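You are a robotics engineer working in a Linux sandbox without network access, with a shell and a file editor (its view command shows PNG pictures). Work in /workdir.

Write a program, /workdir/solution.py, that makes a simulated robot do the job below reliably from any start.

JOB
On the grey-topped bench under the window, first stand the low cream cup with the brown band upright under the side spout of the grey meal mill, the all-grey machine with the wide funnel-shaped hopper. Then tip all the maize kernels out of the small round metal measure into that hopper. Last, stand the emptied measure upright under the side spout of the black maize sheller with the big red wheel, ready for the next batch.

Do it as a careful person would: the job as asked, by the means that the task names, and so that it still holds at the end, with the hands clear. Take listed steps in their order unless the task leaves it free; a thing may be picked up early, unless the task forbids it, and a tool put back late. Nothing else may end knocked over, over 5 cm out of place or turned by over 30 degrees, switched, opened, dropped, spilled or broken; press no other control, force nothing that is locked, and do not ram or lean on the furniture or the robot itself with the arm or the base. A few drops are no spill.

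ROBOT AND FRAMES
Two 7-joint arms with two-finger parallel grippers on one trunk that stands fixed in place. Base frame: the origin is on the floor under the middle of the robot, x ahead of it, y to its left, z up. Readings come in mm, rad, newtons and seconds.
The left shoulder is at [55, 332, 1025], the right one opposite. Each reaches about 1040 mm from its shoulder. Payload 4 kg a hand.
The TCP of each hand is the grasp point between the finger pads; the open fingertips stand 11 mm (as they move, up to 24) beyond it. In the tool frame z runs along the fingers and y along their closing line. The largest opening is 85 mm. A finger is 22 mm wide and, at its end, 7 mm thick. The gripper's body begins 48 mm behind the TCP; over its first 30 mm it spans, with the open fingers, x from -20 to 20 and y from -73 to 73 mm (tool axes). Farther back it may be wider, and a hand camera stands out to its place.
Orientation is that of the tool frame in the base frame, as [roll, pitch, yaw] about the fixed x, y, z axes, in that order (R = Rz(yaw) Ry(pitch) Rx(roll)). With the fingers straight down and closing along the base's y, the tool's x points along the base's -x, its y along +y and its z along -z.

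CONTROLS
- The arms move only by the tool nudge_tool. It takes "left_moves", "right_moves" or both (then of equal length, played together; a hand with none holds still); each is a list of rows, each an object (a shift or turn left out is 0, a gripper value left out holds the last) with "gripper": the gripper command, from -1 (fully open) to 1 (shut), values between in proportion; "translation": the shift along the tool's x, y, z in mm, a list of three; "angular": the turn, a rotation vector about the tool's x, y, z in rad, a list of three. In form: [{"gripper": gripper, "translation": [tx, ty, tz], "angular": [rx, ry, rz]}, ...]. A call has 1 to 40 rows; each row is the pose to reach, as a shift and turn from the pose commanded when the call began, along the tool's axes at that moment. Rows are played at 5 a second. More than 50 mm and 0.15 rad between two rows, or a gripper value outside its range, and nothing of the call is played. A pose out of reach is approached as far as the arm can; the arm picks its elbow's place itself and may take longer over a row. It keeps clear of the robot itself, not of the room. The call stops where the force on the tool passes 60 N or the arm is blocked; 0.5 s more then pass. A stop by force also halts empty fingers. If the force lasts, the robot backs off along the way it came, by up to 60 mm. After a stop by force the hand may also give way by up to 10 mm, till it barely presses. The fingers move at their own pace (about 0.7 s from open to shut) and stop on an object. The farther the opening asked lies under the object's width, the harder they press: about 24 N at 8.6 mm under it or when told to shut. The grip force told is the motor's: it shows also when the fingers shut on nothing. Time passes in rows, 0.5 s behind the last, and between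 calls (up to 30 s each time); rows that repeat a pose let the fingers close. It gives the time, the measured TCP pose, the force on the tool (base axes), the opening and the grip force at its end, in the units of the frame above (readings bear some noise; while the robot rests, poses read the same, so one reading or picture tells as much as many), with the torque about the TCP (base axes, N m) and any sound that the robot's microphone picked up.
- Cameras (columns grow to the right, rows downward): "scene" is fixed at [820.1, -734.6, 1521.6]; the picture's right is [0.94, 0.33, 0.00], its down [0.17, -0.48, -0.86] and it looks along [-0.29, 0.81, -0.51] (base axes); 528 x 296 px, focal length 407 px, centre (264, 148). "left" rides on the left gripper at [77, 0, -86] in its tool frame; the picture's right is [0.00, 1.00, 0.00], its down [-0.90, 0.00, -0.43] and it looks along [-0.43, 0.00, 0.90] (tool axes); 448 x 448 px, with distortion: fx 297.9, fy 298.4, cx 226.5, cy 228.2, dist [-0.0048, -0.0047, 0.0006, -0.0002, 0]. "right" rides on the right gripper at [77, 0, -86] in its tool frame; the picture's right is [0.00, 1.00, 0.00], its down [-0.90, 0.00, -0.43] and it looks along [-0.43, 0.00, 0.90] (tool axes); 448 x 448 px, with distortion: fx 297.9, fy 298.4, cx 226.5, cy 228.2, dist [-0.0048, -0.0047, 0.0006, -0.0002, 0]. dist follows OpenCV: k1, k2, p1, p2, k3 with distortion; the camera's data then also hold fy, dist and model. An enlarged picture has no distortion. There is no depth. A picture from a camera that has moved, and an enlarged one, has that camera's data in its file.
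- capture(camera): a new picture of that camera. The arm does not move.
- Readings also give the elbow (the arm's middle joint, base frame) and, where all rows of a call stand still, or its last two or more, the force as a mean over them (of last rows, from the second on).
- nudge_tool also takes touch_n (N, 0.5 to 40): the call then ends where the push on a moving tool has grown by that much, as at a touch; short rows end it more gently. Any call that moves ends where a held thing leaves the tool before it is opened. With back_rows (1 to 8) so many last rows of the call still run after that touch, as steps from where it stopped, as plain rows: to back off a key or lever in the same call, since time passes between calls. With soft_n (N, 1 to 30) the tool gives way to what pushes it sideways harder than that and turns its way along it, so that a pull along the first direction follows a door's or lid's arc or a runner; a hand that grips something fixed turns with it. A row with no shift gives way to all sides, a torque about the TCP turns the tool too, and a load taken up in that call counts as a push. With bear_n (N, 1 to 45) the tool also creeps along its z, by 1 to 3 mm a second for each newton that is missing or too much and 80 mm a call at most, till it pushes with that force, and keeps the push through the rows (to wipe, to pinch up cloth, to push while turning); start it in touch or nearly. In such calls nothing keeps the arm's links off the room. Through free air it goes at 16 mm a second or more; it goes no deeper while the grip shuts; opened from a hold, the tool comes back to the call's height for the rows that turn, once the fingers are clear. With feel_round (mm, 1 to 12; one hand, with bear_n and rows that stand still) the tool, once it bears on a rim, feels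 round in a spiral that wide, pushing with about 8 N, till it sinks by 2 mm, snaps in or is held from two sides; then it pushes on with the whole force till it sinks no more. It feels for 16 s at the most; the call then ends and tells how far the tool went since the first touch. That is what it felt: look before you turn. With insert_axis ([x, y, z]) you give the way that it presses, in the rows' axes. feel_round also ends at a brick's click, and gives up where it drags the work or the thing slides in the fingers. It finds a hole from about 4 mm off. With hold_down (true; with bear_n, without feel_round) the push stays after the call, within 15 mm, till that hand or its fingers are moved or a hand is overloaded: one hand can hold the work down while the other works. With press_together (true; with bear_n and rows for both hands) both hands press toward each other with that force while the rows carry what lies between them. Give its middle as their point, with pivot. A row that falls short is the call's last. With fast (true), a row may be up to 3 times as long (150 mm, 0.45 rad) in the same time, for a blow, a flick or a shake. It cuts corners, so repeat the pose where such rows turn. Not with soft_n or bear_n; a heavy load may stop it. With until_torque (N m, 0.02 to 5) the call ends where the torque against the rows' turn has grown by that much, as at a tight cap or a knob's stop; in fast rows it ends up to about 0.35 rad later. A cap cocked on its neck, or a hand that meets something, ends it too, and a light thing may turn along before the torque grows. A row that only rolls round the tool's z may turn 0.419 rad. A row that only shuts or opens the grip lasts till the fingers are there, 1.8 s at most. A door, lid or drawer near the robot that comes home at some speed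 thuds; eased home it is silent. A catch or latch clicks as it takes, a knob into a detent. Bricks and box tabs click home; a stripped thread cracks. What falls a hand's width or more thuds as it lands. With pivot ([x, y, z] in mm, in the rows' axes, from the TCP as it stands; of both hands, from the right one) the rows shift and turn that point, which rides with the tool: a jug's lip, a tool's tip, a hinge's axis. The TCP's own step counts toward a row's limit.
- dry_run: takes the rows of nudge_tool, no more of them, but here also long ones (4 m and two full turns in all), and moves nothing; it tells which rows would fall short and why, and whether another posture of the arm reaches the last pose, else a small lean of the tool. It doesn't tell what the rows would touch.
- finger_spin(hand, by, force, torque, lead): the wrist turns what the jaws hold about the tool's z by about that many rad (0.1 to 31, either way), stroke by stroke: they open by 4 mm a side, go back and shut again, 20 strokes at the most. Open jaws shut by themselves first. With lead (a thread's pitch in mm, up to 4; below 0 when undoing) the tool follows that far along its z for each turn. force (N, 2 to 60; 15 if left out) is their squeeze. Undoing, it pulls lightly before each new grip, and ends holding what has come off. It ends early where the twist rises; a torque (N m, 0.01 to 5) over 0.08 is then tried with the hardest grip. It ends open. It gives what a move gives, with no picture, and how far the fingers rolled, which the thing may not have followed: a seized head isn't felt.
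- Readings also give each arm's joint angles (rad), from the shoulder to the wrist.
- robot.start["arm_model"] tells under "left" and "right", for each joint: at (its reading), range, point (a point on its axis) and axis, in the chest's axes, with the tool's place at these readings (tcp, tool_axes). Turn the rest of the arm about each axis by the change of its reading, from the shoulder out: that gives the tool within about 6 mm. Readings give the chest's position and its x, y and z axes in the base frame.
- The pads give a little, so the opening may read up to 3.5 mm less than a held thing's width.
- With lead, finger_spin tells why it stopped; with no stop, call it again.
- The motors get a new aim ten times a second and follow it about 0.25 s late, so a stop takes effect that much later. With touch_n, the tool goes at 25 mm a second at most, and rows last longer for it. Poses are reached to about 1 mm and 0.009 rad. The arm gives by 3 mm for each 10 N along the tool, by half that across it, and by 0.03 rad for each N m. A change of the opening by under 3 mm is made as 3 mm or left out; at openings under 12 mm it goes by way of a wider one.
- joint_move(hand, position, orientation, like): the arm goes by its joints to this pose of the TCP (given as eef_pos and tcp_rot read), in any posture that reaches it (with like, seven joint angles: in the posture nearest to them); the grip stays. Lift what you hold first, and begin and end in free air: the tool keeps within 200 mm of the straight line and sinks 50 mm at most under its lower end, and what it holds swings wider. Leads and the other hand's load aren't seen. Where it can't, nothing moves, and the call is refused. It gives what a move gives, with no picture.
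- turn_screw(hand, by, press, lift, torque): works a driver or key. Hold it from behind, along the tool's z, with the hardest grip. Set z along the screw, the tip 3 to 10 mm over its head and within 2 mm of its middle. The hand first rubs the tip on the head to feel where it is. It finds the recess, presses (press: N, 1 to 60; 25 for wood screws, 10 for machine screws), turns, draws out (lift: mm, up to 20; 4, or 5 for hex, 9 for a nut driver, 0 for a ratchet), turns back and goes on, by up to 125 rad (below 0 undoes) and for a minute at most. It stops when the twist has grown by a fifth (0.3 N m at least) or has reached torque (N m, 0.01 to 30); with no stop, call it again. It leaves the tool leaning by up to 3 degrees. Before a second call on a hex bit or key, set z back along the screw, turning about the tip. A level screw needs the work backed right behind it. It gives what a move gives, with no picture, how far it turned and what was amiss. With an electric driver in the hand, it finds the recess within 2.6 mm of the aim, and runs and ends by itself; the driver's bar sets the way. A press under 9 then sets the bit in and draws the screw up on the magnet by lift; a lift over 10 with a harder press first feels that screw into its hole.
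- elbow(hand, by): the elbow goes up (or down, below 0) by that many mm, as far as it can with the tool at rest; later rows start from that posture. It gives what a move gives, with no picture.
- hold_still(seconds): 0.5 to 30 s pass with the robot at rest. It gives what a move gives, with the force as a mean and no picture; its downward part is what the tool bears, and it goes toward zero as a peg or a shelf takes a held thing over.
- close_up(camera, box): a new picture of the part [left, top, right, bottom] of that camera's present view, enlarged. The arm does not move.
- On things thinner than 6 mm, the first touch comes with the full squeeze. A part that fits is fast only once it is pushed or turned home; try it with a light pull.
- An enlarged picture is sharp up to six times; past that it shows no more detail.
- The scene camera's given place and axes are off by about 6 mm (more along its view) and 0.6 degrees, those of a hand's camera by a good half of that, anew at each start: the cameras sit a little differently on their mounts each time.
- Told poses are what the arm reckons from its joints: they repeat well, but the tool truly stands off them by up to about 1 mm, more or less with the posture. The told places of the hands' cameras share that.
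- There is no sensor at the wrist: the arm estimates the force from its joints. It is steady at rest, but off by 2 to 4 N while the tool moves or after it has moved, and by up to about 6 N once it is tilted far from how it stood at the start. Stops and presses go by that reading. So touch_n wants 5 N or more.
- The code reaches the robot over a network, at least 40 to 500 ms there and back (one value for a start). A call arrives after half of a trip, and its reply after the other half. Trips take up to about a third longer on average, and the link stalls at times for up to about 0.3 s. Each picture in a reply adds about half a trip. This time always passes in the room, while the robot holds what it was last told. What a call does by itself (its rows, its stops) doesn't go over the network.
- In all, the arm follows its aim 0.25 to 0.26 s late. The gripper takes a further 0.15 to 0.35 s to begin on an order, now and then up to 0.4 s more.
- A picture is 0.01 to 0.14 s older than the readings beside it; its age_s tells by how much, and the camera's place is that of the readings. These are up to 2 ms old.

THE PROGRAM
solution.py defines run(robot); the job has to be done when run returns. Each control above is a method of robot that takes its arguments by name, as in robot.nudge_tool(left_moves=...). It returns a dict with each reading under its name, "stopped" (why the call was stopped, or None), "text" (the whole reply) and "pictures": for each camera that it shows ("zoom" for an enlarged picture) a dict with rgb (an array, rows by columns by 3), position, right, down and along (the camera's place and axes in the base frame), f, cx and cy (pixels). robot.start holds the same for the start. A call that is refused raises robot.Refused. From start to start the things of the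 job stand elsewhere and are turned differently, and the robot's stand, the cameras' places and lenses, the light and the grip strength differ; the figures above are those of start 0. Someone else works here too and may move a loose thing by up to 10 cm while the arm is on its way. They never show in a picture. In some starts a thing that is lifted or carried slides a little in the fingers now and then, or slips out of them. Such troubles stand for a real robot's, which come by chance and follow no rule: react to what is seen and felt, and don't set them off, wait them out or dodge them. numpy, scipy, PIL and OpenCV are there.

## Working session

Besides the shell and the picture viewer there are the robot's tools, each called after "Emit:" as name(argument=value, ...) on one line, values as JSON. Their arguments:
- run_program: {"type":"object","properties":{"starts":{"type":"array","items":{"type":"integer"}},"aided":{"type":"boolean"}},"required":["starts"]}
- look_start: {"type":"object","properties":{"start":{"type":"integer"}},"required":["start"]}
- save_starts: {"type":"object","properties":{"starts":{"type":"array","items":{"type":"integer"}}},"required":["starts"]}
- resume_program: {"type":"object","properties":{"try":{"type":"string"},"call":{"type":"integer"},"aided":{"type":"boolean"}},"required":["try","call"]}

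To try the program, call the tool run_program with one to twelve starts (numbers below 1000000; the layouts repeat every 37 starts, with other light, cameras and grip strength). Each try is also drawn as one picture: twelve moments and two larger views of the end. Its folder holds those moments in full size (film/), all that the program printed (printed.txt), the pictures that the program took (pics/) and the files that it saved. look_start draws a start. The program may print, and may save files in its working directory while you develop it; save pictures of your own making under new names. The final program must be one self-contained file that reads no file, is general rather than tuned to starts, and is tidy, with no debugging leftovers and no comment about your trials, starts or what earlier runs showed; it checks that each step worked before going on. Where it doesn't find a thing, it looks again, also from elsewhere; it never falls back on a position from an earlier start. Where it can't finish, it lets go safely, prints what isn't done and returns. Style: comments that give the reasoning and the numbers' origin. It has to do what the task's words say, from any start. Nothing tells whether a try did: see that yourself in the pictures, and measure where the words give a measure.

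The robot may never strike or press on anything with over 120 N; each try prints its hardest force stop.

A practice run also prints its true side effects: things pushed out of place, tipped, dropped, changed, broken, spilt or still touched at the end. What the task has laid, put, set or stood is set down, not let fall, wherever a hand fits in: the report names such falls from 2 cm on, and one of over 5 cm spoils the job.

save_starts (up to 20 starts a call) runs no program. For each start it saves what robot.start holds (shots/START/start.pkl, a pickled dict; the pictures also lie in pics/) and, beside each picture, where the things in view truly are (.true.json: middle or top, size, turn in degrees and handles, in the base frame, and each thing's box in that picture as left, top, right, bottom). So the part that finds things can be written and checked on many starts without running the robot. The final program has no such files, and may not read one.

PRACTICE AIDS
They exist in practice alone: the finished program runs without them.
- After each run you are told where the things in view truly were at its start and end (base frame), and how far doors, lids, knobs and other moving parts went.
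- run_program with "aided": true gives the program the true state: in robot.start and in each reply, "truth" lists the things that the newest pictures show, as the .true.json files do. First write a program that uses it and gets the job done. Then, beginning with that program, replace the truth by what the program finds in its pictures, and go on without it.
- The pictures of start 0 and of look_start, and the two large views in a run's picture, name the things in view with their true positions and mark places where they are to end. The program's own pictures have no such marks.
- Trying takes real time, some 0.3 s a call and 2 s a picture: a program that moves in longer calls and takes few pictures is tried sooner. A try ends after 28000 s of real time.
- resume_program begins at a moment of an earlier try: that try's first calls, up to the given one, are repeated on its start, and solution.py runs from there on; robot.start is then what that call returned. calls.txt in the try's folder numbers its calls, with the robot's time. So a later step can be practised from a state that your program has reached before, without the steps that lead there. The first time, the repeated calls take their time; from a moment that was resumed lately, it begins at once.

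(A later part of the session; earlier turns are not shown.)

```bash
cd /workdir/dev; cat src/c_kin.py src/d_plan.py
```

```text
# ------------------------------------------------------------------------------------------------
# Arm model and clearance
# ------------------------------------------------------------------------------------------------
class Chain:
    """Kinematics of one arm, for many postures at once."""

    def __init__(self, start, hand):
        model = start['arm_model'][hand]
        points, axes = np.array(model['point'] + [model['tcp']]), np.array(model['axis'])
        tool = np.array(model['tool_axes']).T
        # Turned back to all-zero readings the arm stands straight up; its axes are then z, y, z, ...
        for i in range(7):
            back = Rotation.from_rotvec(-model['at'][i] * unit(axes[i])).as_matrix()
            points[i + 1:] = (points[i + 1:] - points[i]) @ back.T + points[i]
            axes[i + 1:] = axes[i + 1:] @ back.T
            tool = back @ tool
        self.origin = points[0] + start['chest position']
        self.links = np.diff(points, axis=0)
        self.sign = np.sign(axes.sum(1))
        self.tool = np.round(tool)
        self.low, self.high = np.array(model['range']).T
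        self.shoulder = self.origin + UP * self.links[0, 2]

    def frames(self, q):
        """Places (n, 8, 3) and axes (n, 8, 3, 3) of the seven joints and the tool."""
        q = np.atleast_2d(q) * self.sign
        P, F = np.empty((len(q), 8, 3)), np.empty((len(q), 8, 3, 3))
        P[:, 0], R = self.origin, np.eye(3)
        for i in range(7):
            F[:, i] = R = R @ turn(1 if i % 2 else 2, q[:, i])
            P[:, i + 1] = P[:, i] + R @ self.links[i]
        F[:, 7] = R @ self.tool
        return P, F

    def pose(self, q):
        P, F = self.frames(q)
        return (P[0, 7], F[0, 7]) if np.ndim(q) == 1 else (P[:, 7], F[:, 7])

    def axes(self, F):
        return np.stack([F[:, i, :, 1 if i % 2 else 2] * self.sign[i] for i in range(7)], 1)

    def slack(self, q):
        """Angle left to the nearest joint's end."""
        return np.minimum(q - self.low, self.high - q).min(-1)

    def solve(self, q, pos, rot, rounds=5):
        """The postures next to q that have these tool poses (Newton), and whether they got there."""
        q = np.atleast_2d(q).copy()
        for last in [False] * rounds + [True]:
            P, F = self.frames(q)
            twist = np.cross(F[:, 7], rot, axis=-2).sum(-1) / 2
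            # 300 mm, the hand's length, weighs a shift against a turn.
            error = np.concatenate([(pos - P[:, 7]) / 300, twist], 1)
            if last:
                return q, (np.abs(error).max(1) < 0.003) & ((F[:, 7] * rot).sum((1, 2)) > 2.9)
            axes = self.axes(F)
            J = np.concatenate([np.cross(axes, P[:, 7:] - P[:, :7]) / 300, axes], 2)
            step = apply(J, np.linalg.solve(inverse(J) @ J + 1e-4 * np.eye(6), error[..., None])[..., 0])
            q += step / np.maximum(1, np.abs(step).max(1, keepdims=True) / 0.4)

    def level(self, q, up):
        """The postures next to q in which the tool's vector `up` points straight up."""
        q = np.atleast_2d(q).copy()
        for _ in range(5):
            F = self.frames(q)[1]
            now = F[:, 7] @ up
            J = np.cross(self.axes(F), now[:, None])
            step = apply(J, np.linalg.solve(inverse(J) @ J + 1e-3 * np.eye(3), (UP - now)[..., None])[..., 0])
            q += step / np.maximum(1, np.abs(step).max(1, keepdims=True) / 0.5)
        return q

    def postures(self, pos, rot, swivels=np.radians([-100, -75, -50, -25, 0, 25, 50, 75, 100])):
        """Postures for the tool poses, with the elbow swung by each swivel from straight up.

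        Returns them with the index of their pose. The closed form leaves out the links' small
        side offsets; solve() puts them back in.
        """
        upper, fore, hand = self.links[1:, 2].reshape(3, 2).sum(1)
        reach = pos - rot[:, :, 2] * hand - self.shoulder
        span = np.linalg.norm(reach, axis=1)
        usable = np.flatnonzero((span < upper + fore - 3) & (span > 250))
        index, swivel, shoulder, wrist = (a.ravel() for a in np.meshgrid(usable, swivels, (1, -1), (1, -1)))
        reach, span = reach[index], span[index, None]
        side = unit(np.cross(reach, UP))
        along = (upper ** 2 - fore ** 2 + span ** 2) / (2 * span)
        out = np.cos(swivel)[:, None] * np.cross(side, unit(reach)) + np.sin(swivel)[:, None] * side
        elbow = along * unit(reach) + np.sqrt(upper ** 2 - along ** 2) * out

        def aim(v, branch):
            return np.arctan2(branch * v[:, 1], branch * v[:, 0]), branch * np.arccos(np.clip(v[:, 2], -1, 1))

        q1, q2 = aim(elbow / upper, shoulder)
        R = turn(2, q1) @ turn(1, q2)
        q3, q4 = aim(apply(inverse(R), (reach - elbow) / fore), 1)
        M = inverse(R @ turn(2, q3) @ turn(1, q4)) @ rot[index] @ self.tool.T
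        q5, q6 = aim(M[:, :, 2], wrist)
        q7 = np.arctan2(wrist * M[:, 2, 1], -wrist * M[:, 2, 0])
        q = np.stack([q1, q2, q3, q4, q5, q6, q7], 1) * self.sign
        keep = self.slack(q) > 0
        q, reached = self.solve(q[keep], pos[index[keep]], rot[index[keep]], 3)
        good = reached & (self.slack(q) > JOINT_SLACK)
        return q[good], index[keep][good]


JOINT_SLACK = 0.08      # kept from the joints' ends: a joint move lands within 0.03 rad of its posture
HANDLE_RADIUS = 18.0
FULL_OPENING = 85.0
OPENING = 34.0          # the fingers pass a wall with 15 mm to spare on each side

# Balls that cover the arm: (frame, x, y, z, radius). Frames 1 to 4 ride on the links, 7 is the tool.
ARM_BALLS = np.array(
    [(1, 0, 0, 0, 72), (1, 0, 0, 70, 66), (1, 0, 0, 140, 58), (1, 0, 0, 210, 56), (2, 0, 0, 70, 58),
     (2, 0, 0, 140, 68), (2, 0, 0, 210, 76), (3, 0, 0, 70, 64), (3, 0, 0, 140, 54), (3, 0, 0, 200, 50),
     (4, 0, 0, 50, 54), (4, 0, 0, 106, 62), (7, 0, 0, -265, 52)]
    + [(7, 0, 0, z, 42) for z in (-225, -190, -155, -122)]
    + [(7, 0, 0, -80, 28), (7, -42, 0, -108, 28), (7, 82, 0, -105, 24), (7, 55, 0, -115, 18)]
    + [(7, 58, y, -160, 28) for y in (-30, 0, 30)]
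    + [(7, 0, side * y, z, r) for side in (-1, 1)
       for y, z, r in ((30, -85, 22), (52, -75, 21), (38, -48, 21), (27, -22, 18), (20, -2, 12), (20, 13, 12))],
    float)


def solid_distance(points, kind, middle, size):
    offset = np.abs(points - np.float32(middle))
    if kind == 'box':
        beyond = offset - np.float32(size)
    else:
        axis = 'uvz'.index(kind)
        radial = np.hypot(offset[..., axis - 1], offset[..., axis - 2])
        beyond = np.stack([radial - size[0], offset[..., axis] - size[1]], -1)
    return np.sqrt((np.maximum(beyond, 0) ** 2).sum(-1)) + np.minimum(beyond.max(-1), 0)


class Fixtures:
    """Distance to the machines and the wall, looked up in a 10 mm grid in bench axes."""
    CORNER, STEP, SHAPE = np.array([-330, -680, 780]), 10, (77, 180, 52)

    def __init__(self):
        points = np.float32(np.stack(np.indices(self.SHAPE), -1) * self.STEP + self.CORNER)
        self.grid = WALL - points[..., 0]
        for solid in SOLIDS:
            self.grid = np.minimum(self.grid, solid_distance(points, *solid))

    def distance(self, points):
        cells = (points.reshape(-1, 3) - self.CORNER) / self.STEP
        return ndimage.map_coordinates(self.grid, cells.T, order=1, mode='nearest').reshape(points.shape[:-1])


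def handle_middle(handle):
    """The cup's handle is a loop under the rim that reaches 78 mm from the axis."""
    return heading(handle) * 62 + UP * 36


def vessel_balls(vessel, handle=None):
    """Balls (x, y, z, radius) that cover a vessel standing at the origin."""
    ring = heading(around(8))
    balls = [np.c_[ring * (r - 12) + UP * z, np.full(8, 15)]
             for r, z in ((vessel.radius, vessel.height - 13), (vessel.foot, 15))]
    if handle is not None:
        balls.append([(*handle_middle(handle), HANDLE_RADIUS)])
    return np.concatenate(balls)


@dataclass
class Hold:
    """How a vessel sits in the hand: the middle of its base and its axes, in tool axes."""
    vessel: Vessel
    foot: np.ndarray
    axes: np.ndarray
    handle: float = None

    def tool_pose(self, foot, axes):
        """The tool's poses that give the vessel these poses."""
        rot = axes @ self.axes.T
        return foot - rot @ self.foot, rot

    def placed(self, foot, yaw):
        return Placed(self.vessel, foot, None if self.handle is None else self.handle + yaw)

    def balls(self):
        balls = vessel_balls(self.vessel, self.handle)
        return np.c_[balls[:, :3] @ self.axes.T + self.foot, balls[:, 3]]


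class Space:
    """What one arm has to keep clear of at the moment."""

    def __init__(self, chain, fixtures, bench, loose, other_arm, hold=None):
        self.chain, self.fixtures, self.bench, self.hold = chain, fixtures, bench, hold
        self.loose, self.other_arm = loose, other_arm
        self.balls = ARM_BALLS
        if hold is not None:
            carried = hold.balls()
            self.balls = np.r_[ARM_BALLS, np.c_[np.full(len(carried), 7), carried]]
            fingers = (self.balls[:, 3] > -30) & (np.arange(len(self.balls)) < len(ARM_BALLS))
            fingers &= self.balls[:, 0] == 7
            self.balls[fingers, 2] -= 12 * np.sign(self.balls[fingers, 2])      # shut on the wall

    def gap(self, q, standing=False):
        """The least clearance of each posture. With `standing`, the held vessel may be on the bench."""
        P, F = self.chain.frames(q)
        frame, radius = self.balls[:, 0].astype(int), self.balls[:, 4]
        points = np.empty((len(P), len(frame), 3))
        for k in set(frame):
            points[:, frame == k] = P[:, k, None] + self.balls[frame == k, 1:4] @ inverse(F[:, k])
        local = self.bench.from_base(points)
        top = np.hypot(np.maximum(BENCH_FRONT - local[..., 0], 0), np.maximum(local[..., 2] - BENCH_TOP, 0))
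        # The bench's height is known exactly, so a vessel may be carried low: 11 mm up counts as close,
        # 17 mm as well clear.
        held = np.s_[len(ARM_BALLS):]
        top[:, held] = np.inf if standing else radius[held] + 5 * (top[:, held] - radius[held] - 10)
        gaps = np.minimum(top, self.fixtures.distance(local))
        for thing in self.loose:
            vessel = thing.vessel
            middle = thing.foot + UP * vessel.height / 2
            gaps = np.minimum(gaps, solid_distance(points, 'z', middle, (vessel.radius + 3, vessel.height / 2)))
            if thing.handle is not None:
                middle = thing.foot + handle_middle(thing.handle)
                gaps = np.minimum(gaps, np.linalg.norm(points - middle, axis=-1) - HANDLE_RADIUS)
        # The robot itself: the plate that bears the arms, the post on it, both arms' feet, the other arm.
        moving = points[:, 3:]
        own = np.minimum(solid_distance(moving, 'box', (45, 0, 700), (128, 462, 42)),
                         solid_distance(moving, 'z', (-45, 0, 1400), (35, 700)))
        own = np.minimum(own, solid_distance(np.abs(moving), 'z', (60, 330, 900), (65, 190)))
        squares = ((moving ** 2).sum(-1)[..., None] + (self.other_arm[:, :3] ** 2).sum(-1)
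                   - 2 * moving @ self.other_arm[:, :3].T)
        own = np.minimum(own, (np.sqrt(np.maximum(squares, 0)) - self.other_arm[:, 3]).min(-1))
        upper_arm = np.linalg.norm(points[:, 12:] - points[:, 2, None], axis=-1) - 90
        own[:, 9:] = np.minimum(own[:, 9:], upper_arm)
        gaps[:, 3:] = np.minimum(gaps[:, 3:], own)
        return (gaps - radius).min(1)


def parked_balls(chain, q):
    """A few generous balls (x, y, z, radius) over an arm at rest, its hand and camera included."""
    P, F = chain.frames(q)
    links = [(*(P[0, int(k)] + F[0, int(k)] @ (x, y, z)), r + 10) for k, x, y, z, r in ARM_BALLS[:13]]
    hand = [(*(P[0, 7] + F[0, 7] @ (x, 0, z)), r) for x, z, r in ((15, -180, 95), (20, -100, 100), (0, -30, 85))]
    return np.array(links + hand)


def pinch(vessel, lean, side):
    """The hold with one finger inside the rim and one outside.

    Both vessels are too wide to be taken across. The fingers point along the vessel's x, `lean` away
    from straight down with the camera on top, and close across the wall on its +y or -y `side`.
    """
    rot = turn(0, -side * vessel.flare) @ turn(1, -lean) @ np.diag([1.0, -1, -1])
    # The shut fingertip is 24 mm beyond the TCP and 22 mm wide. Its lower corner goes 24 mm under the
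    # rim, which gives the pads a long lever against the vessel's weight; less with a flat hand, whose
    # pads would otherwise span too much of the curved wall. What they span is centred on the pinch.
    depth = np.interp(lean, np.radians([45, 65]), [24, 17])
    corner = np.array([-11.0, 0, 24])
    behind, ahead = depth * np.tan(lean), 22 * np.cos(lean)
    on_wall = turn(0, -side * vessel.flare) @ ((behind - ahead) / 2, 0, -depth)
    pos = on_wall + (0, side * (vessel.radius - 2), vessel.height) - rot @ corner
    return Hold(vessel, -rot.T @ pos, rot.T)


# ------------------------------------------------------------------------------------------------
# Planning. The arms reach between and over the machines and the robot doesn't keep its links off
# the room, so whole postures are planned and then played as short joint moves.
# ------------------------------------------------------------------------------------------------
LEVER = np.array([900, 900, 550, 600, 300, 320, 130.0])     # mm that the hand moves per rad of each joint
LEAST_GAP = 6.0         # the balls are some 5 to 10 mm fatter than the arm, so this still leaves room
WIDE_GAP = 35.0         # kept on the way, wherever the ends of a move allow it
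LIFT = 18.0             # off the bench, yet under both spouts (110 and 125 mm over it)
LEANS = np.radians([5, 20, 35, 48, 56, 63, 70])


def stride(a, b):
    return np.linalg.norm((b - a) * LEVER, axis=-1)


class Route:
    """Finds a way between two postures (RRT-Connect, then shortened); a held vessel stays level."""

    def __init__(self, space, start, goal, wide):
        self.space, self.chain, self.start, self.goal, self.wide = space, space.chain, start, goal, wide
        self.up = None if space.hold is None else space.hold.axes[:, 2]
        self.ends = self.chain.pose(np.array([start, goal]))[0]
        self.end_gaps = space.gap(np.array([start, goal]))

    def free_run(self, q):
        """For lines (..., steps, 7) of finely spaced postures: how many of each are free from its start."""
        flat = q.reshape(-1, 7)
        # Near its ends a way can't be much freer than they are; from there the margin grows.
        away = np.linalg.norm(self.chain.pose(flat)[0][:, None] - self.ends, axis=-1)
        need = np.minimum(self.wide, (self.end_gaps - 2 + self.wide / 250 * np.maximum(away - 40, 0)).min(1))
        free = ((self.space.gap(flat) >= need) & (self.chain.slack(flat) > JOINT_SLACK / 2)).reshape(q.shape[:-1])
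        free[..., 1:] &= stride(q[..., :-1, :], q[..., 1:, :]) < 60
        free[..., 0] = True
        return np.cumprod(free, -1).sum(-1)

    def toward(self, a, b):
        """The postures from a toward b as far as they are free, and whether they get there."""
        q = np.linspace(a, b, int(stride(a, b) / 14) + 2)
        if self.up is not None:
            q = self.chain.level(q, self.up)
        count = self.free_run(q)
        return q[:count], count == len(q)

    def spokes(self, node):
        """Straight tool moves on from a node, level or rising: these find the way out of a slot."""
        flat = heading(around(8) + RANDOM.uniform(0, 1))
        directions = np.r_[flat, unit(flat + 0.4 * UP), unit(flat + 1.2 * UP), UP[None]]
        pos, rot = self.chain.pose(node[-1])
        lines = [np.tile(node[-1], (len(directions), 1))]
        for distance in range(10, 220, 10):
            lines.append(self.chain.solve(lines[-1], pos + distance * directions, rot, 1)[0])
        lines = np.stack(lines, 1)
        counts = self.free_run(lines)
        if self.up is not None:
            counts = np.minimum(counts, np.cumprod(self.chain.pose(lines.reshape(-1, 7))[1][:, 2].dot(self.up)
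                                                   .reshape(len(lines), -1) > 0.999, 1).sum(1))
        return [np.r_[node, lines[k, 1:counts[k] * 5 // 6]] for k in np.argsort(-counts)[:10] if counts[k] > 3]

    def search(self, rounds=200):
        way, there = self.toward(self.start, self.goal)
        if there:
            return way
        # A node is the whole way to it from its tree's root.
        trees = [[root[None]] + self.spokes(root[None]) for root in (self.start, self.goal)]

        def grow(tree, target):
            nearest = tree[(stride(np.array([node[-1] for node in tree]), target)
                            * RANDOM.uniform(1, 1.5, len(tree))).argmin()]
            way, there = self.toward(nearest[-1], target)
            way = way if there else way[:max(1, len(way) * 3 // 4)]
            node = np.r_[nearest, way[1:]]
            if len(way) > 2:
                tree.append(node)
            return node, there

        for k in range(rounds):
            tree, other = trees[k % 2], trees[1 - k % 2]
            if k % 10 in (4, 5):
                tree += self.spokes(tree[RANDOM.integers(len(tree))])
            if k % 4 < 2:
                first = tree[RANDOM.integers(len(tree))]
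            else:
                share = RANDOM.uniform(-0.1, 1.1)
                target = self.start + share * (self.goal - self.start) + RANDOM.normal(0, 0.2 + k / rounds, 7)
                first, _ = grow(tree, np.clip(target, self.chain.low + 0.15, self.chain.high - 0.15))
            second, there = grow(other, first[-1])
            if there:
                way = np.r_[first, second[-2::-1]]
                return self.shorten(way[::-1] if k % 2 else way)
        return None

    def shorten(self, way):
        for _ in range(70):
            i, j = np.sort(RANDOM.choice(len(way), 2, replace=False))
            cut, there = self.toward(way[i], way[j])
            if there and stride(cut[:-1], cut[1:]).sum() < stride(way[i:j], way[i + 1:j + 1]).sum() - 1:
                way = np.r_[way[:i], cut, way[j + 1:]]
        return way

    def waypoints(self, way):
        """Few postures such that straight joint moves between them stay free and close to the way."""
        gaps, picked, i = self.space.gap(way), [], 0
        while i < len(way) - 1:
            reach = np.flatnonzero(np.abs(way[i:] - way[i]).max(1) > 0.7)
            j = max(i + 1, i + reach[0] - 1 if len(reach) else len(way) - 1)
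            while j > i + 1:
                straight = np.linspace(way[i], way[j], j - i + 1)
                level = self.up is None or (self.chain.pose(straight)[1] @ self.up)[:, 2].min() > np.cos(0.08)
                if level and self.space.gap(straight).min() > 0.85 * min(gaps[i:j + 1].min(), self.wide) - 0.5:
                    break
                j = i + max(1, (j - i) * 3 // 4)
            picked.append(way[j])
            i = j
        return picked


def find_route(space, start, goal, wide=WIDE_GAP):
    for share in (1, 0.6, 0.35):
        route = Route(space, start, goal, wide * share)
        way = route.search()
        if way is not None:
            return route.waypoints(way)
    return None


def comfort(chain, q):
    """A bonus, in mm of clearance, for postures in which the arm can follow small corrections."""
    elbow_height = chain.frames(q)[0][:, 3, 2]
    return -(40 * np.maximum(0.3 - chain.slack(q), 0) + 30 * np.maximum(0.55 - q[:, 3], 0)
             + 0.03 * np.maximum(1150 - elbow_height, 0))


def lead(rot):
    """From a pinch to where the fingers are out of the vessel: back along them, and a little steeper.

    It rises by 38 mm, 14 more than the fingers reach in.
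    """
    back = 0.2 * UP - rot[..., :, 2]
    return back * 38 / back[..., 2:]


@dataclass
class Options:
    """Postures for one step, with the least clearance along that step and a value for each."""
    q: np.ndarray
    gap: np.ndarray
    value: np.ndarray
    detail: np.ndarray

    @classmethod
    def rate(cls, chain, q, gap, detail, bonus=0.0):
        value = 1.6 * np.minimum(gap, 18) + 0.3 * np.clip(gap - 18, 0, 25) + comfort(chain, q) + bonus
        keep = gap >= LEAST_GAP
        return cls(q[keep], gap[keep], value[keep], detail[keep])

    def ranked(self, start, count=3):
        """Indices of the best few, a long way from `start` counted against each."""
        return unlike(self.value - effort(start, self.q), self.q, count)


def effort(a, b):
    """What a move between postures costs, in mm of clearance."""
    change = np.abs(a - b)
    return 2.5 * change.max(-1) + 0.8 * change.sum(-1)


def unlike(worth, q, count):
    """Indices of the postures of most worth, each well apart from those before it."""
    picked = []
    while len(picked) < count and np.isfinite(worth).any():
        picked.append(worth.argmax())
        worth = np.where(np.abs(q - q[worth.argmax()]).max(1) < 0.45, -np.inf, worth)
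    return picked


def pinch_options(empty, laden, hold, foot, yaws=around(72)):
    """Postures for holding a vessel that stands at `foot`; their detail is the vessel's yaw.

    Each is checked with the hand drawn back out of the vessel and with the vessel lifted.
    """
    chain = empty.chain
    pos, rot = hold.tool_pose(foot, turn(2, yaws))
    q, index = chain.postures(pos, rot)
    gap = np.where(q[:, 3] > 0.25, empty.gap(q), -np.inf)
    keep = gap >= LEAST_GAP
    q, index = q[keep], index[keep]
    pos, rot, gap = pos[index], rot[index], np.minimum(gap[keep], laden.gap(q, standing=True))
    for space, shift in ((empty, lead(rot) / 2), (empty, lead(rot)), (laden, LIFT * UP)):
        moved, reached = chain.solve(q, pos + shift, rot, 4)
        there = space.gap(moved, standing=True)
        gap = np.where(reached & (chain.slack(moved) > JOINT_SLACK), np.minimum(gap, there), -np.inf)
    return Options.rate(chain, q, gap, yaws[index])


TILTS = np.radians([0, 22, 44, 62, 74, 84, 93, 102, 111, 120, 129])


def pour_pose(hold, hopper, style, tilt):
    """Tool poses in a pour. A style is (lip's place on the rim, direction, swing per tilt, extra height)."""
    lip, direction, swing, extra = style.T
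    direction = direction + swing * (tilt - np.pi / 2)
    axes = turn(2, direction) @ turn(1, tilt) @ turn(2, -lip)
    # The lip stays 20 mm short of the hopper's axis, as the kernels fly on by about that much. It is as
    # low as the measure's base allows, which hangs under it until the measure lies flat.
    height = 17 + extra + MEASURE.height * max(np.cos(tilt), -0.1) + 10 * (tilt < 1)
    target = hopper - 20 * heading(direction) + height[:, None] * UP
    return hold.tool_pose(target - apply(axes, MEASURE.radius * heading(lip) + MEASURE.height * UP), axes)


def pour_options(space, hopper):
    """Postures from which the held measure can be poured; their detail is the posture at each tilt."""
    chain, hold = space.chain, space.hold
    # The lip lies on the side away from the fingers, so no kernel can lodge on them.
    away = np.sign((hold.axes.T @ hold.foot)[1])
    styles = np.array([(away * lip, direction, away * swing, extra) for lip in np.radians([35, 55, 75])
                       for direction in around(18) for swing in (0, -0.5) for extra in (0, 12)])
    # The last tilt is the hardest to reach, so the pour is planned backward from it.
    q, index = chain.postures(*pour_pose(hold, hopper, styles, TILTS[-1]), np.radians([-70, -35, 0, 35, 70]))
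    steps, styles, gap = q[:, None], styles[index], space.gap(q)
    for tilt in TILTS[-2::-1]:
        steps, styles, gap = (array[gap >= LEAST_GAP] for array in (steps, styles, gap))
        q, reached = chain.solve(steps[:, 0], *pour_pose(hold, hopper, styles, tilt), 4)
        follows = reached & (chain.slack(q) > JOINT_SLACK) & (q[:, 3] > 0.3) & (np.abs(q - steps[:, 0]).max(1) < 0.7)
        gap = np.where(follows, np.minimum(gap, space.gap(q)), -np.inf)
        steps = np.concatenate([q[:, None], steps], 1)
    bonus = (comfort(chain, steps.reshape(-1, 7)).reshape(-1, len(TILTS)).min(1) - 0.4 * styles[:, 3]
             - 2 * np.abs(np.diff(steps, axis=1)).max(2).sum(1))
    return Options.rate(chain, steps[:, 0], gap, steps, bonus)


def handle_room(space, goal, handles):
    """A penalty for each way that the handle of a cup standing at `goal` may point."""
    room = space.fixtures.distance(space.bench.from_base(goal + handle_middle(handles))) - HANDLE_RADIUS
    return np.where(room < LEAST_GAP + 3, -np.inf, np.minimum(room - 18, 0))


@dataclass
class Plan:
    """One arm's way to take a vessel, perhaps pour it out, and stand it elsewhere."""
    hand: str
    hold: Hold
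    stops: list         # postures: at the pinch, at the start of the pour if there is one, at the goal
    result: Placed
    value: float


def plans_for(hand, start, space_with, thing, goal, hopper=None):
    """Plans for taking `thing`, pouring it out (if a hopper is given) and standing it at `goal`."""
    empty, plans = space_with(None), []
    for lean in LEANS:
        for side in (1, -1):
            hold = pinch(thing.vessel, lean, side)
            laden = space_with(hold)
            yaws = around(72)
            if thing.handle is not None:
                # The outer finger and the hand behind it need this arc of the rim free of the handle.
                from_pinch = wrap(side * (thing.handle - yaws) - np.pi / 2)
                yaws = yaws[(from_pinch < -0.9) | (from_pinch > 1.2)]
            picks = pinch_options(empty, laden, hold, thing.foot, yaws)
            places = pinch_options(empty, laden, hold, goal) if len(picks.q) else picks
            pours = pour_options(laden, hopper) if len(places.q) and hopper is not None else places
            if not len(pours.q):
                continue
            if hopper is None:
                worth = places.value - effort(picks.q[:, None], places.q)
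                if thing.handle is not None:
                    worth += handle_room(empty, goal, thing.handle - picks.detail[:, None] + places.detail)
            else:
                onward = places.value - effort(pours.q[:, None], places.q)
                worth = pours.value + onward.max(1) - effort(picks.q[:, None], pours.q)
            # Around 50 degrees the pads lie deep on the wall and the hand is still clear of the spouts.
            total = picks.value - effort(start, picks.q) / 2 + worth.max(1) - 12 * abs(lean - 0.9)
            for i in unlike(total, picks.q, 2):
                j = worth[i].argmax()
                k = j if hopper is None else onward[j].argmax()
                held = hold if thing.handle is None else replace(hold, handle=thing.handle - picks.detail[i])
                stops = [picks.q[i]] + ([] if hopper is None else [pours.q[j]]) + [places.q[k]]
                plans.append(Plan(hand, held, stops, held.placed(goal, places.detail[k]), total[i]))
    return plans


def shifted(chain, q, shift):
    """The posture next to q with the tool moved by `shift`."""
    pos, rot = chain.pose(q)
    return chain.solve(q, pos + shift, rot)[0][0]
```

```bash
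cd /workdir/dev; cat src/b_see.py src/e_look.py src/z_debug.py
```

```text
# ------------------------------------------------------------------------------------------------
# Seeing. There is no depth, but the heights of all rims are known, so a rim is found by laying its
# circle over the picture and asking how well the picture's edges run along it.
# ------------------------------------------------------------------------------------------------
def sample(image, pixels):
    """The image's values at pixels (..., 2); zero outside it."""
    flat = np.float32(pixels).reshape(-1, 2)
    rows = np.resize(flat, (len(flat) // 1024 + 1, 1024, 2))        # remap wants a picture-shaped map
    values = cv2.remap(image, rows, None, cv2.INTER_LINEAR)
    return values.reshape(-1, *image.shape[2:])[:len(flat)].reshape(pixels.shape[:-1] + image.shape[2:])


class View:
    """A picture and its camera; `error` is the camera's true shift and twist, in its own axes."""

    def __init__(self, picture, error=np.zeros(6)):
        told = np.array([picture[name] for name in ('right', 'down', 'along')]).T
        self.eye = picture['position'] + told @ error[:3]
        self.axes = told @ Rotation.from_rotvec(error[3:]).as_matrix()
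        self.focal = np.array([picture['f'], picture.get('fy', picture['f'])])
        self.centre = np.array([picture['cx'], picture['cy']]) - 0.5
        self.dist = picture.get('dist', np.zeros(5))
        # Brightness, red over green, green over blue. In logarithms, shade leaves a surface's hue and
        # its edges' contrast alone; the offset calms the grain in the dark.
        r, g, b = np.log(np.float32(picture['rgb']) + 12).transpose(2, 0, 1)
        self.colour = np.dstack([(r + g + b) / 3, r - g, g - b])
        self.clear = np.ones(r.shape, np.float32)
        self.fields = {}

    def project(self, points):
        local = np.float32(points - self.eye) @ np.float32(self.axes)
        depth = np.maximum(local[..., 2], 1)
        x, y = local[..., 0] / depth, local[..., 1] / depth
        k1, k2, p1, p2, k3 = np.float32(self.dist)
        rr = np.minimum(x * x + y * y, 2)
        gain = 1 + rr * (k1 + rr * (k2 + rr * k3))
        x, y = x * gain + 2 * p1 * x * y + p2 * (rr + 2 * x * x), y * gain + p1 * (rr + 2 * y * y) + 2 * p2 * x * y
        pixels = np.stack([x, y], -1) * np.float32(self.focal) + np.float32(self.centre)
        return np.where(local[..., 2:] > 1, np.clip(pixels, -9999, 9999), -9999)

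    def at(self, image, points):
        return sample(image, self.project(points))

    def pixels_per_mm(self, point):
        return self.focal[0] / max((point - self.eye) @ self.axes[:, 2], 50)

    def hide_fingers(self, opening):
        """Leaves out what the hand's own fingers cover: their outline as read off its pictures."""
        finger = np.array([(-0.04, 0.07), (0.09, 0.07), (0.16, 0.29), (0.42, 0.31), (0.8, 0.6), (0.8, 1), (-0.04, 1)])
        for side in (1, -1):
            outline = (finger + opening / np.array([238, 1400])) * (side, 1)
            cv2.fillPoly(self.clear, [np.int32(outline * self.focal + self.centre)], 0)

    def hide_machines(self, bench, fixtures):
        """Leaves out whatever of the machines stands higher than the vessels' rims."""
        height, width = self.clear.shape
        rows, columns = np.mgrid[0:height:4, 0:width:4] + 1.5
        rays = np.dstack([(np.dstack([columns, rows]) - self.centre) / self.focal, np.ones_like(rows)]) @ self.axes.T
        reach = (np.arange(880, 1150, 8) - self.eye[2]) / np.minimum(rays[..., 2:], -1e-3)
        points = bench.from_base(self.eye + rays[:, :, None] * reach[..., None])
        free = (fixtures.distance(points) > 0) | (reach < 0) | (points[..., 0] > WALL - 10)
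        self.clear *= cv2.resize(np.float32(free.all(-1)), (width, height))

    def edges(self, blur):
        """Per pixel the edge's direction, as a doubled angle, with a length that saturates at 1."""
        if blur not in self.fields:
            smooth = cv2.GaussianBlur(self.colour * np.float32([1, 2, 2]), (0, 0), 0.7)
            dx, dy = (cv2.Sobel(smooth, -1, *order, scale=1 / 8) for order in ((1, 0), (0, 1)))
            tensor = np.dstack([(dx * dx - dy * dy).sum(2), (2 * dx * dy).sum(2), (dx * dx + dy * dy).sum(2)])
            # A slope of 3.5 % per pixel counts half: more than the grain, less than the faintest rim.
            field = tensor[..., :2] / (tensor[..., 2:] + 0.035 ** 2)
            self.fields[blur] = cv2.GaussianBlur(field * self.clear[..., None], (0, 0), blur)
        return self.fields[blur]

    def along(self, curve, blur):
        """How well edges run along curves (..., points, 3): 1 if all the way, about 0 in clutter."""
        pixels = self.project(curve)
        tx, ty = np.moveaxis(unit(np.diff(pixels, axis=-2) + 1e-6), -1, 0)
        field = sample(self.edges(blur), (pixels[..., 1:, :] + pixels[..., :-1, :]) / 2)
        return (field[..., 0] * (ty * ty - tx * tx) - field[..., 1] * 2 * tx * ty).mean(-1)


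def circle(radius, pieces=32):
    """A closed level polygon round the origin whose sides' middles lie at this radius."""
    return heading(np.linspace(0, 2 * np.pi, pieces + 1)) * radius / np.cos(np.pi / pieces)


def grid(xs, ys, z):
    return np.stack(np.broadcast_arrays(xs[:, None], ys, z), -1)


def peaks(places, score, count):
    """The places (rows, columns, 3) at the score's highest local maxima."""
    top = score == ndimage.maximum_filter(score, 9)
    return places[top][np.argsort(-score[top])[:count]]


def climb(score, middle, spread, rounds=12, count=400):
    """The parameters near `middle` with the best score, by sampling round the best so far."""
    middle, cover = np.array(middle, float), np.diag(np.square(spread, dtype=float))
    for _ in range(rounds):
        tries = RANDOM.multivariate_normal(middle, cover, count)
        best = tries[np.argsort(-score(tries))[:count // 10]]
        # The spread is taken about the old middle, so it doesn't shrink while the best still drift.
        cover = 0.7 * (best - middle).T @ (best - middle) / len(best) + 0.3 * cover
        middle = best.mean(0)
    return middle


def lengthwise(u):
    return np.linspace((u, -300, BENCH_TOP), (u, 620, BENCH_TOP), 33)


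# Edges that tell where the bench lies, in bench axes, and how much each counts.
HOPPER_RIM = circle(HOPPER_RADIUS - 2) + UP * HOPPER_RIM_Z
INLET_RIM = circle(34.5) + (0, 390, 1092)
LANDMARKS = np.array([HOPPER_RIM, INLET_RIM] + [lengthwise(u) for u in (BENCH_FRONT, 20, 220)])
LANDMARK_WEIGHTS = np.array([2, 0.8, 0.7, 0.5, 0.5])        # the last two are the seams between the planks
RED_WHEEL = circle(95)[:, [2, 0, 1]] + (-52, 390, 965)
RED_CASE = grid(np.array([-50, -20, 10]), np.array([-300]), 920.0)[:, 0]     # the sausage filler's


def laid(points, poses):
    """Points in bench axes, in the base frame for each of the bench's poses (x, y, yaw)."""
    flat = points.reshape(-1, 3) @ inverse(turn(2, poses[:, 2])) + (poses[:, :3] * (1, 1, 0))[:, None]
    return flat.reshape(-1, *points.shape)


def rough_bench(view):
    """The bench's place from one far view, and how sure that is.

    Every circle that might be the hopper's rim is tried with every turn of the bench about it.
    """
    steps = np.arange(-1200, 1200, 6.0)
    places = grid(steps, steps, HOPPER_RIM_Z)
    rims = peaks(places, view.along(places[:, :, None] + circle(HOPPER_RADIUS - 1, 20), 0.8), 12)
    poses = np.array([(x, y, yaw) for x, y, _ in rims for yaw in around(360)])
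    # Paint has red over green 0.35 or more above its green over blue, the floor's tiles 0.15 at most.
    paint = cv2.dilate(np.clip((view.colour[..., 1] - view.colour[..., 2] - 0.15) / 0.2, 0, 1), np.ones((3, 3)))
    reddish = np.clip((view.colour[..., 1] - 0.15) / 0.15, 0, 1)
    score = view.along(laid(LANDMARKS, poses), 1.5) @ LANDMARK_WEIGHTS
    for image, points, weight in ((paint, RED_WHEEL, 1), (paint, RED_CASE, 0.5),
                                  (reddish, lengthwise(BENCH_FRONT - 80), 0.5),
                                  (reddish, lengthwise(BENCH_FRONT + 40), -0.5)):
        score += weight * view.at(image, laid(points, poses)).mean(-1)
    return Bench(*poses[score.argmax()]), score.max()


def fine_bench(views, bench):
    """The bench's place and the hand camera's error, from views with the hand turned differently.

    The camera's error turns with the hand and the bench doesn't, which tells the two apart.
    Also returns how well the hopper's rim and the sheller's inlet then fit.
    """
    usual = np.array([3, 3, 5, 0.005, 0.005, 0.005])        # the camera's error, as stated for the robot

    def fits(tries, blur):
        points, total = laid(LANDMARKS, tries), 0
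        for view in views:
            shift, twist = (tries[:, None, None, k:k + 3] @ view.axes.T for k in (3, 6))
            total += view.along(points - shift - np.cross(twist, points - view.eye), blur) / len(views)
        return total

    best = np.r_[bench.x, bench.y, bench.yaw, np.zeros(6)]
    for blur, spread in ((4, np.r_[18, 18, 0.02, usual]), (2, np.r_[4, 4, 0.007, usual / 2]),
                         (0.8, np.r_[2, 2, 0.004, usual / 3])):
        best = climb(lambda t: fits(t, blur) @ LANDMARK_WEIGHTS - 0.01 * np.square(t[:, 3:] / usual).sum(1),
                     best, spread)
    return Bench(*best[:3]), best[3:], fits(best[None], 0.8)[0, :2].min()


def rim_of(vessel):
    return circle(vessel.outline) + UP * vessel.height


def rim_fit(view, rims, blur):
    """How well rims (..., points, 3) fit, judged by their visible part if that is half or more."""
    return view.along(rims, blur) / np.maximum(view.at(view.clear, rims).mean(-1), 0.5)


def tint(view, rim):
    """How the colour inside a rim differs from that of the bench round it."""
    middle = rim.mean(0)
    colours = []
    for scales in ((0.85, 0.6, 0.35), (1.5, 1.8)):
        points = np.concatenate([middle + (rim - middle) * scale for scale in scales])
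        points = points[view.at(view.clear, points) > 0.9]
        colours.append(np.median(view.at(view.colour, points), 0) if len(points) > 8 else np.full(3, np.nan))
    return colours[0] - colours[1]


def looks_like(vessel, brighter, redder, yellower):
    """The cup is cream inside and about as bright as the bench; the measure is a dark well."""
    if vessel is CUP:
        return brighter > -0.6 and 0.04 < yellower < 0.35 and redder < 0.2
    return brighter < -0.15 and (brighter < -0.6 or not 0.06 < yellower < 0.2)


def find_vessel(view, vessel, places):
    """Where among the places (a grid on the bench) the vessel stands, with its rim's fit; or None."""
    rim = rim_of(vessel)
    # The blur spans the grid's step, and then the rim's thickness.
    scale = view.pixels_per_mm(places.mean((0, 1)))
    coarse, fine = np.clip([1.6 * scale, 0.9 * scale], 0.7, 4)
    found = []
    for place in peaks(places, rim_fit(view, places[:, :, None] + rim[::2] * (0.986, 0.986, 1), coarse), 5):
        shift = climb(lambda t: rim_fit(view, place + rim + (t * (1, 1, 0))[:, None], fine), (0, 0, 0), (2, 2, 0), 4, 100)
        foot = place + shift
        if looks_like(vessel, *tint(view, foot + rim)):
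            found.append((float(rim_fit(view, foot + rim, fine)), foot))
    return max(found, key=lambda pair: pair[0], default=(0, None))


HANDLE_WAYS = around(120)


def handle_signs(view, foot):
    """For each of HANDLE_WAYS, how much the view looks like the cup's handle pointing that way.

    From above it is a bright bar, 9 mm wide, from the rim to 66 mm off the axis.
    """
    bar = np.linspace((53, 0, 55), (66, 0, 52), 6)
    lines = foot + (bar + np.array([0, -4.5, 4.5, -9, 9])[:, None, None] * (0, 1, 0)) @ inverse(turn(2, HANDLE_WAYS))[:, None]
    edges = view.along(lines[:, 1:3], max(0.7, 1.2 * view.pixels_per_mm(foot))).mean(1)
    brightness = view.at(view.colour[..., 0], lines).mean(-1)
    ridge = np.clip((brightness[:, :1] - brightness[:, 3:]) / 0.2, -1, 1).mean(1)
    return (edges + ridge) / 2 * view.at(view.clear, lines).min((1, 2))


def find_shift(view, rim, tcp, rot):
    """How a held vessel has moved in the fingers, and its rim's fit; `rim` is in tool axes.

    Returns a shift and a rotation about the TCP. Between the pads a vessel can slide, and swing about
    their closing line, but hardly move in any other way.
    """
    usual = np.array([4, 2, 4, 0.04, 0.1, 0.04])

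    def fit(tries, blur):
        moved = rim @ inverse(Rotation.from_rotvec(tries[:, 3:]).as_matrix()) + tries[:, None, :3]
        return rim_fit(view, moved @ rot.T + tcp, blur)

    best = np.zeros(6)
    for blur, spread in ((6, 1.2 * usual), (2.5, usual / 2)):
        best = climb(lambda t: fit(t, blur) - 0.005 * np.square(t / usual).sum(1), best, spread, 8)
    return best[:3], Rotation.from_rotvec(best[3:]), fit(best[None], 2.5)[0]


def shows_kernels(view, middle, radius):
    """Whether maize shows through a round, level opening.

    Its green is over its blue by 0.7 or more, that of bare metal by 0.2; a kernel covers 50 mm^2.
    """
    steps = np.arange(-radius, radius)
    points = grid(steps, steps, 0.0)
    points = middle + points[np.linalg.norm(points, axis=-1) < radius - 7]
    return ((view.at(view.colour[..., 2], points) > 0.45) & (view.at(view.clear, points) > 0.9)).sum() > 20


CAMERA_PLACE = np.array([77.0, 0, -86])                     # on the hand, in tool axes
CAMERA_AXES = np.array([[0, 1, 0], [-0.9026, 0, -0.4305], [-0.4305, 0, 0.9026]]).T


def lookouts(space, targets, distances, slant):
    """Postures for looking down on the targets; their detail is the share of them that each shows.

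    The camera stands within `distances` of their middle and up to about `slant` off the vertical.
    """
    count = 900
    middle = (targets.min(0) + targets.max(0)) / 2
    back = unit(UP + heading(RANDOM.uniform(0, 2 * np.pi, count)) * np.tan(slant) * np.sqrt(RANDOM.random((count, 1))))
    eye = middle + back * RANDOM.uniform(*distances, (count, 1))
    right = unit(np.cross(heading(RANDOM.uniform(0, 2 * np.pi, count)), back))
    # The fingers hide the picture's lower corners, so the camera aims a little under the middle.
    axes = np.stack([right, np.cross(right, back), -back], -1) @ turn(0, -RANDOM.uniform(0, 0.35, count))
    rot = axes @ CAMERA_AXES.T
    q, index = space.chain.postures(eye - rot @ CAMERA_PLACE, rot, np.radians([-50, -25, 0, 25, 50]))
    sights = targets - eye[:, None]
    x, y, z = np.moveaxis(sights @ axes, -1, 0)
    framed = (np.abs(x) < 0.68 * z) & (y > -0.7 * z) & (y < np.where(np.abs(x) < 0.27 * z, 0.6, 0.12) * z)
    rays = targets[:, None] - unit(sights)[:, :, None] * np.arange(25, 300, 14)[:, None]
    shown = framed & (space.fixtures.distance(space.bench.from_base(rays)) > -3).all(-1)
    gap = space.gap(q) - 2 * LEAST_GAP
    return Options.rate(space.chain, q, gap, shown.mean(1)[index])


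import time as _time
def _wrap(cls,name,after):
    f=getattr(cls,name)
    def g(self,*a,**k):
        t=_time.time(); r=f(self,*a,**k); after(self,a,r,_time.time()-t); return r
    setattr(cls,name,g)
def _b(j,p): return np.round(j.bench.from_base(p)[:2]).astype(int).tolist()
def _things(j): return {t.vessel.name:(_b(j,t.foot),None if t.handle is None else int(np.degrees(wrap(t.handle-j.bench.yaw)))) for t in j.things.values()}
_T=[0]
_wrap(Arm,'read',lambda s,a,r,t:_T.__setitem__(0,a[0].get('time',0)))
def _p(*a): print(f'{_T[0]:4.0f}',*a)
_wrap(Job,'survey',lambda s,a,r,t:_p('survey',s.arm.hand,_things(s),[v.name for v in s.doubted]))
_wrap(Job,'search',lambda s,a,r,t:_p('search',_things(s),[v.name for v in s.doubted]))
_wrap(Job,'choose',lambda s,a,r,t:_p('choose',r.hold.vessel.name,r.hand,'lean',round(np.degrees(np.arccos(-r.hold.axes[2,2]))),'to',_b(s,r.result.foot),'val',round(r.value),f'{t:.0f}s'))
_wrap(Job,'look_at_hold',lambda s,a,r,t:(r==0 or r>3) and _p('  hold',np.round(s.arm.hold.foot-s.plan.hold.foot).astype(int),'' if r else 'unseen'))

_wrap(Job,'place',lambda s,a,r,t:_p('placed',_things(s),[v.name for v in s.doubted]))
_W=[0]
def _w(s,a,r,t):
    if getattr(s,'hold',None) is not None and abs(s.opening-_W[0])>0.6: _p('    w',_W[0],'>',s.opening,'z',round(s.held_at()[2]-800))
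    _W[0]=s.opening
_wrap(Arm,'read',_w)
import pickle as _pk
_LOG=[]; _J=[]
_wrap(Job,'__init__',lambda s,a,r,t:_J.append(s))
_go=Arm.go
def _logged(s,q):
    j=_J[0]; e=dict(t=_T[0],hand=s.hand,q0=s.q,q=q,hold=s.hold and (s.hold.vessel.name,s.hold.foot,s.hold.axes,s.hold.handle),bench=(j.bench.x,j.bench.y,j.bench.yaw),things=[(t.vessel.name,t.foot,t.handle) for t in j.things.values()])
    try: _go(s,q)
    except Exception as x: e['err']=str(x); raise
    finally:
        e.update(q1=s.q,t1=_T[0],w=s.opening); _LOG.append(e)
        if 'robot_link' in str(type(s.robot)) or type(s.robot).__name__=='Robot': _pk.dump(_LOG,open('log.pkl','wb'))
Arm.go=_logged
```

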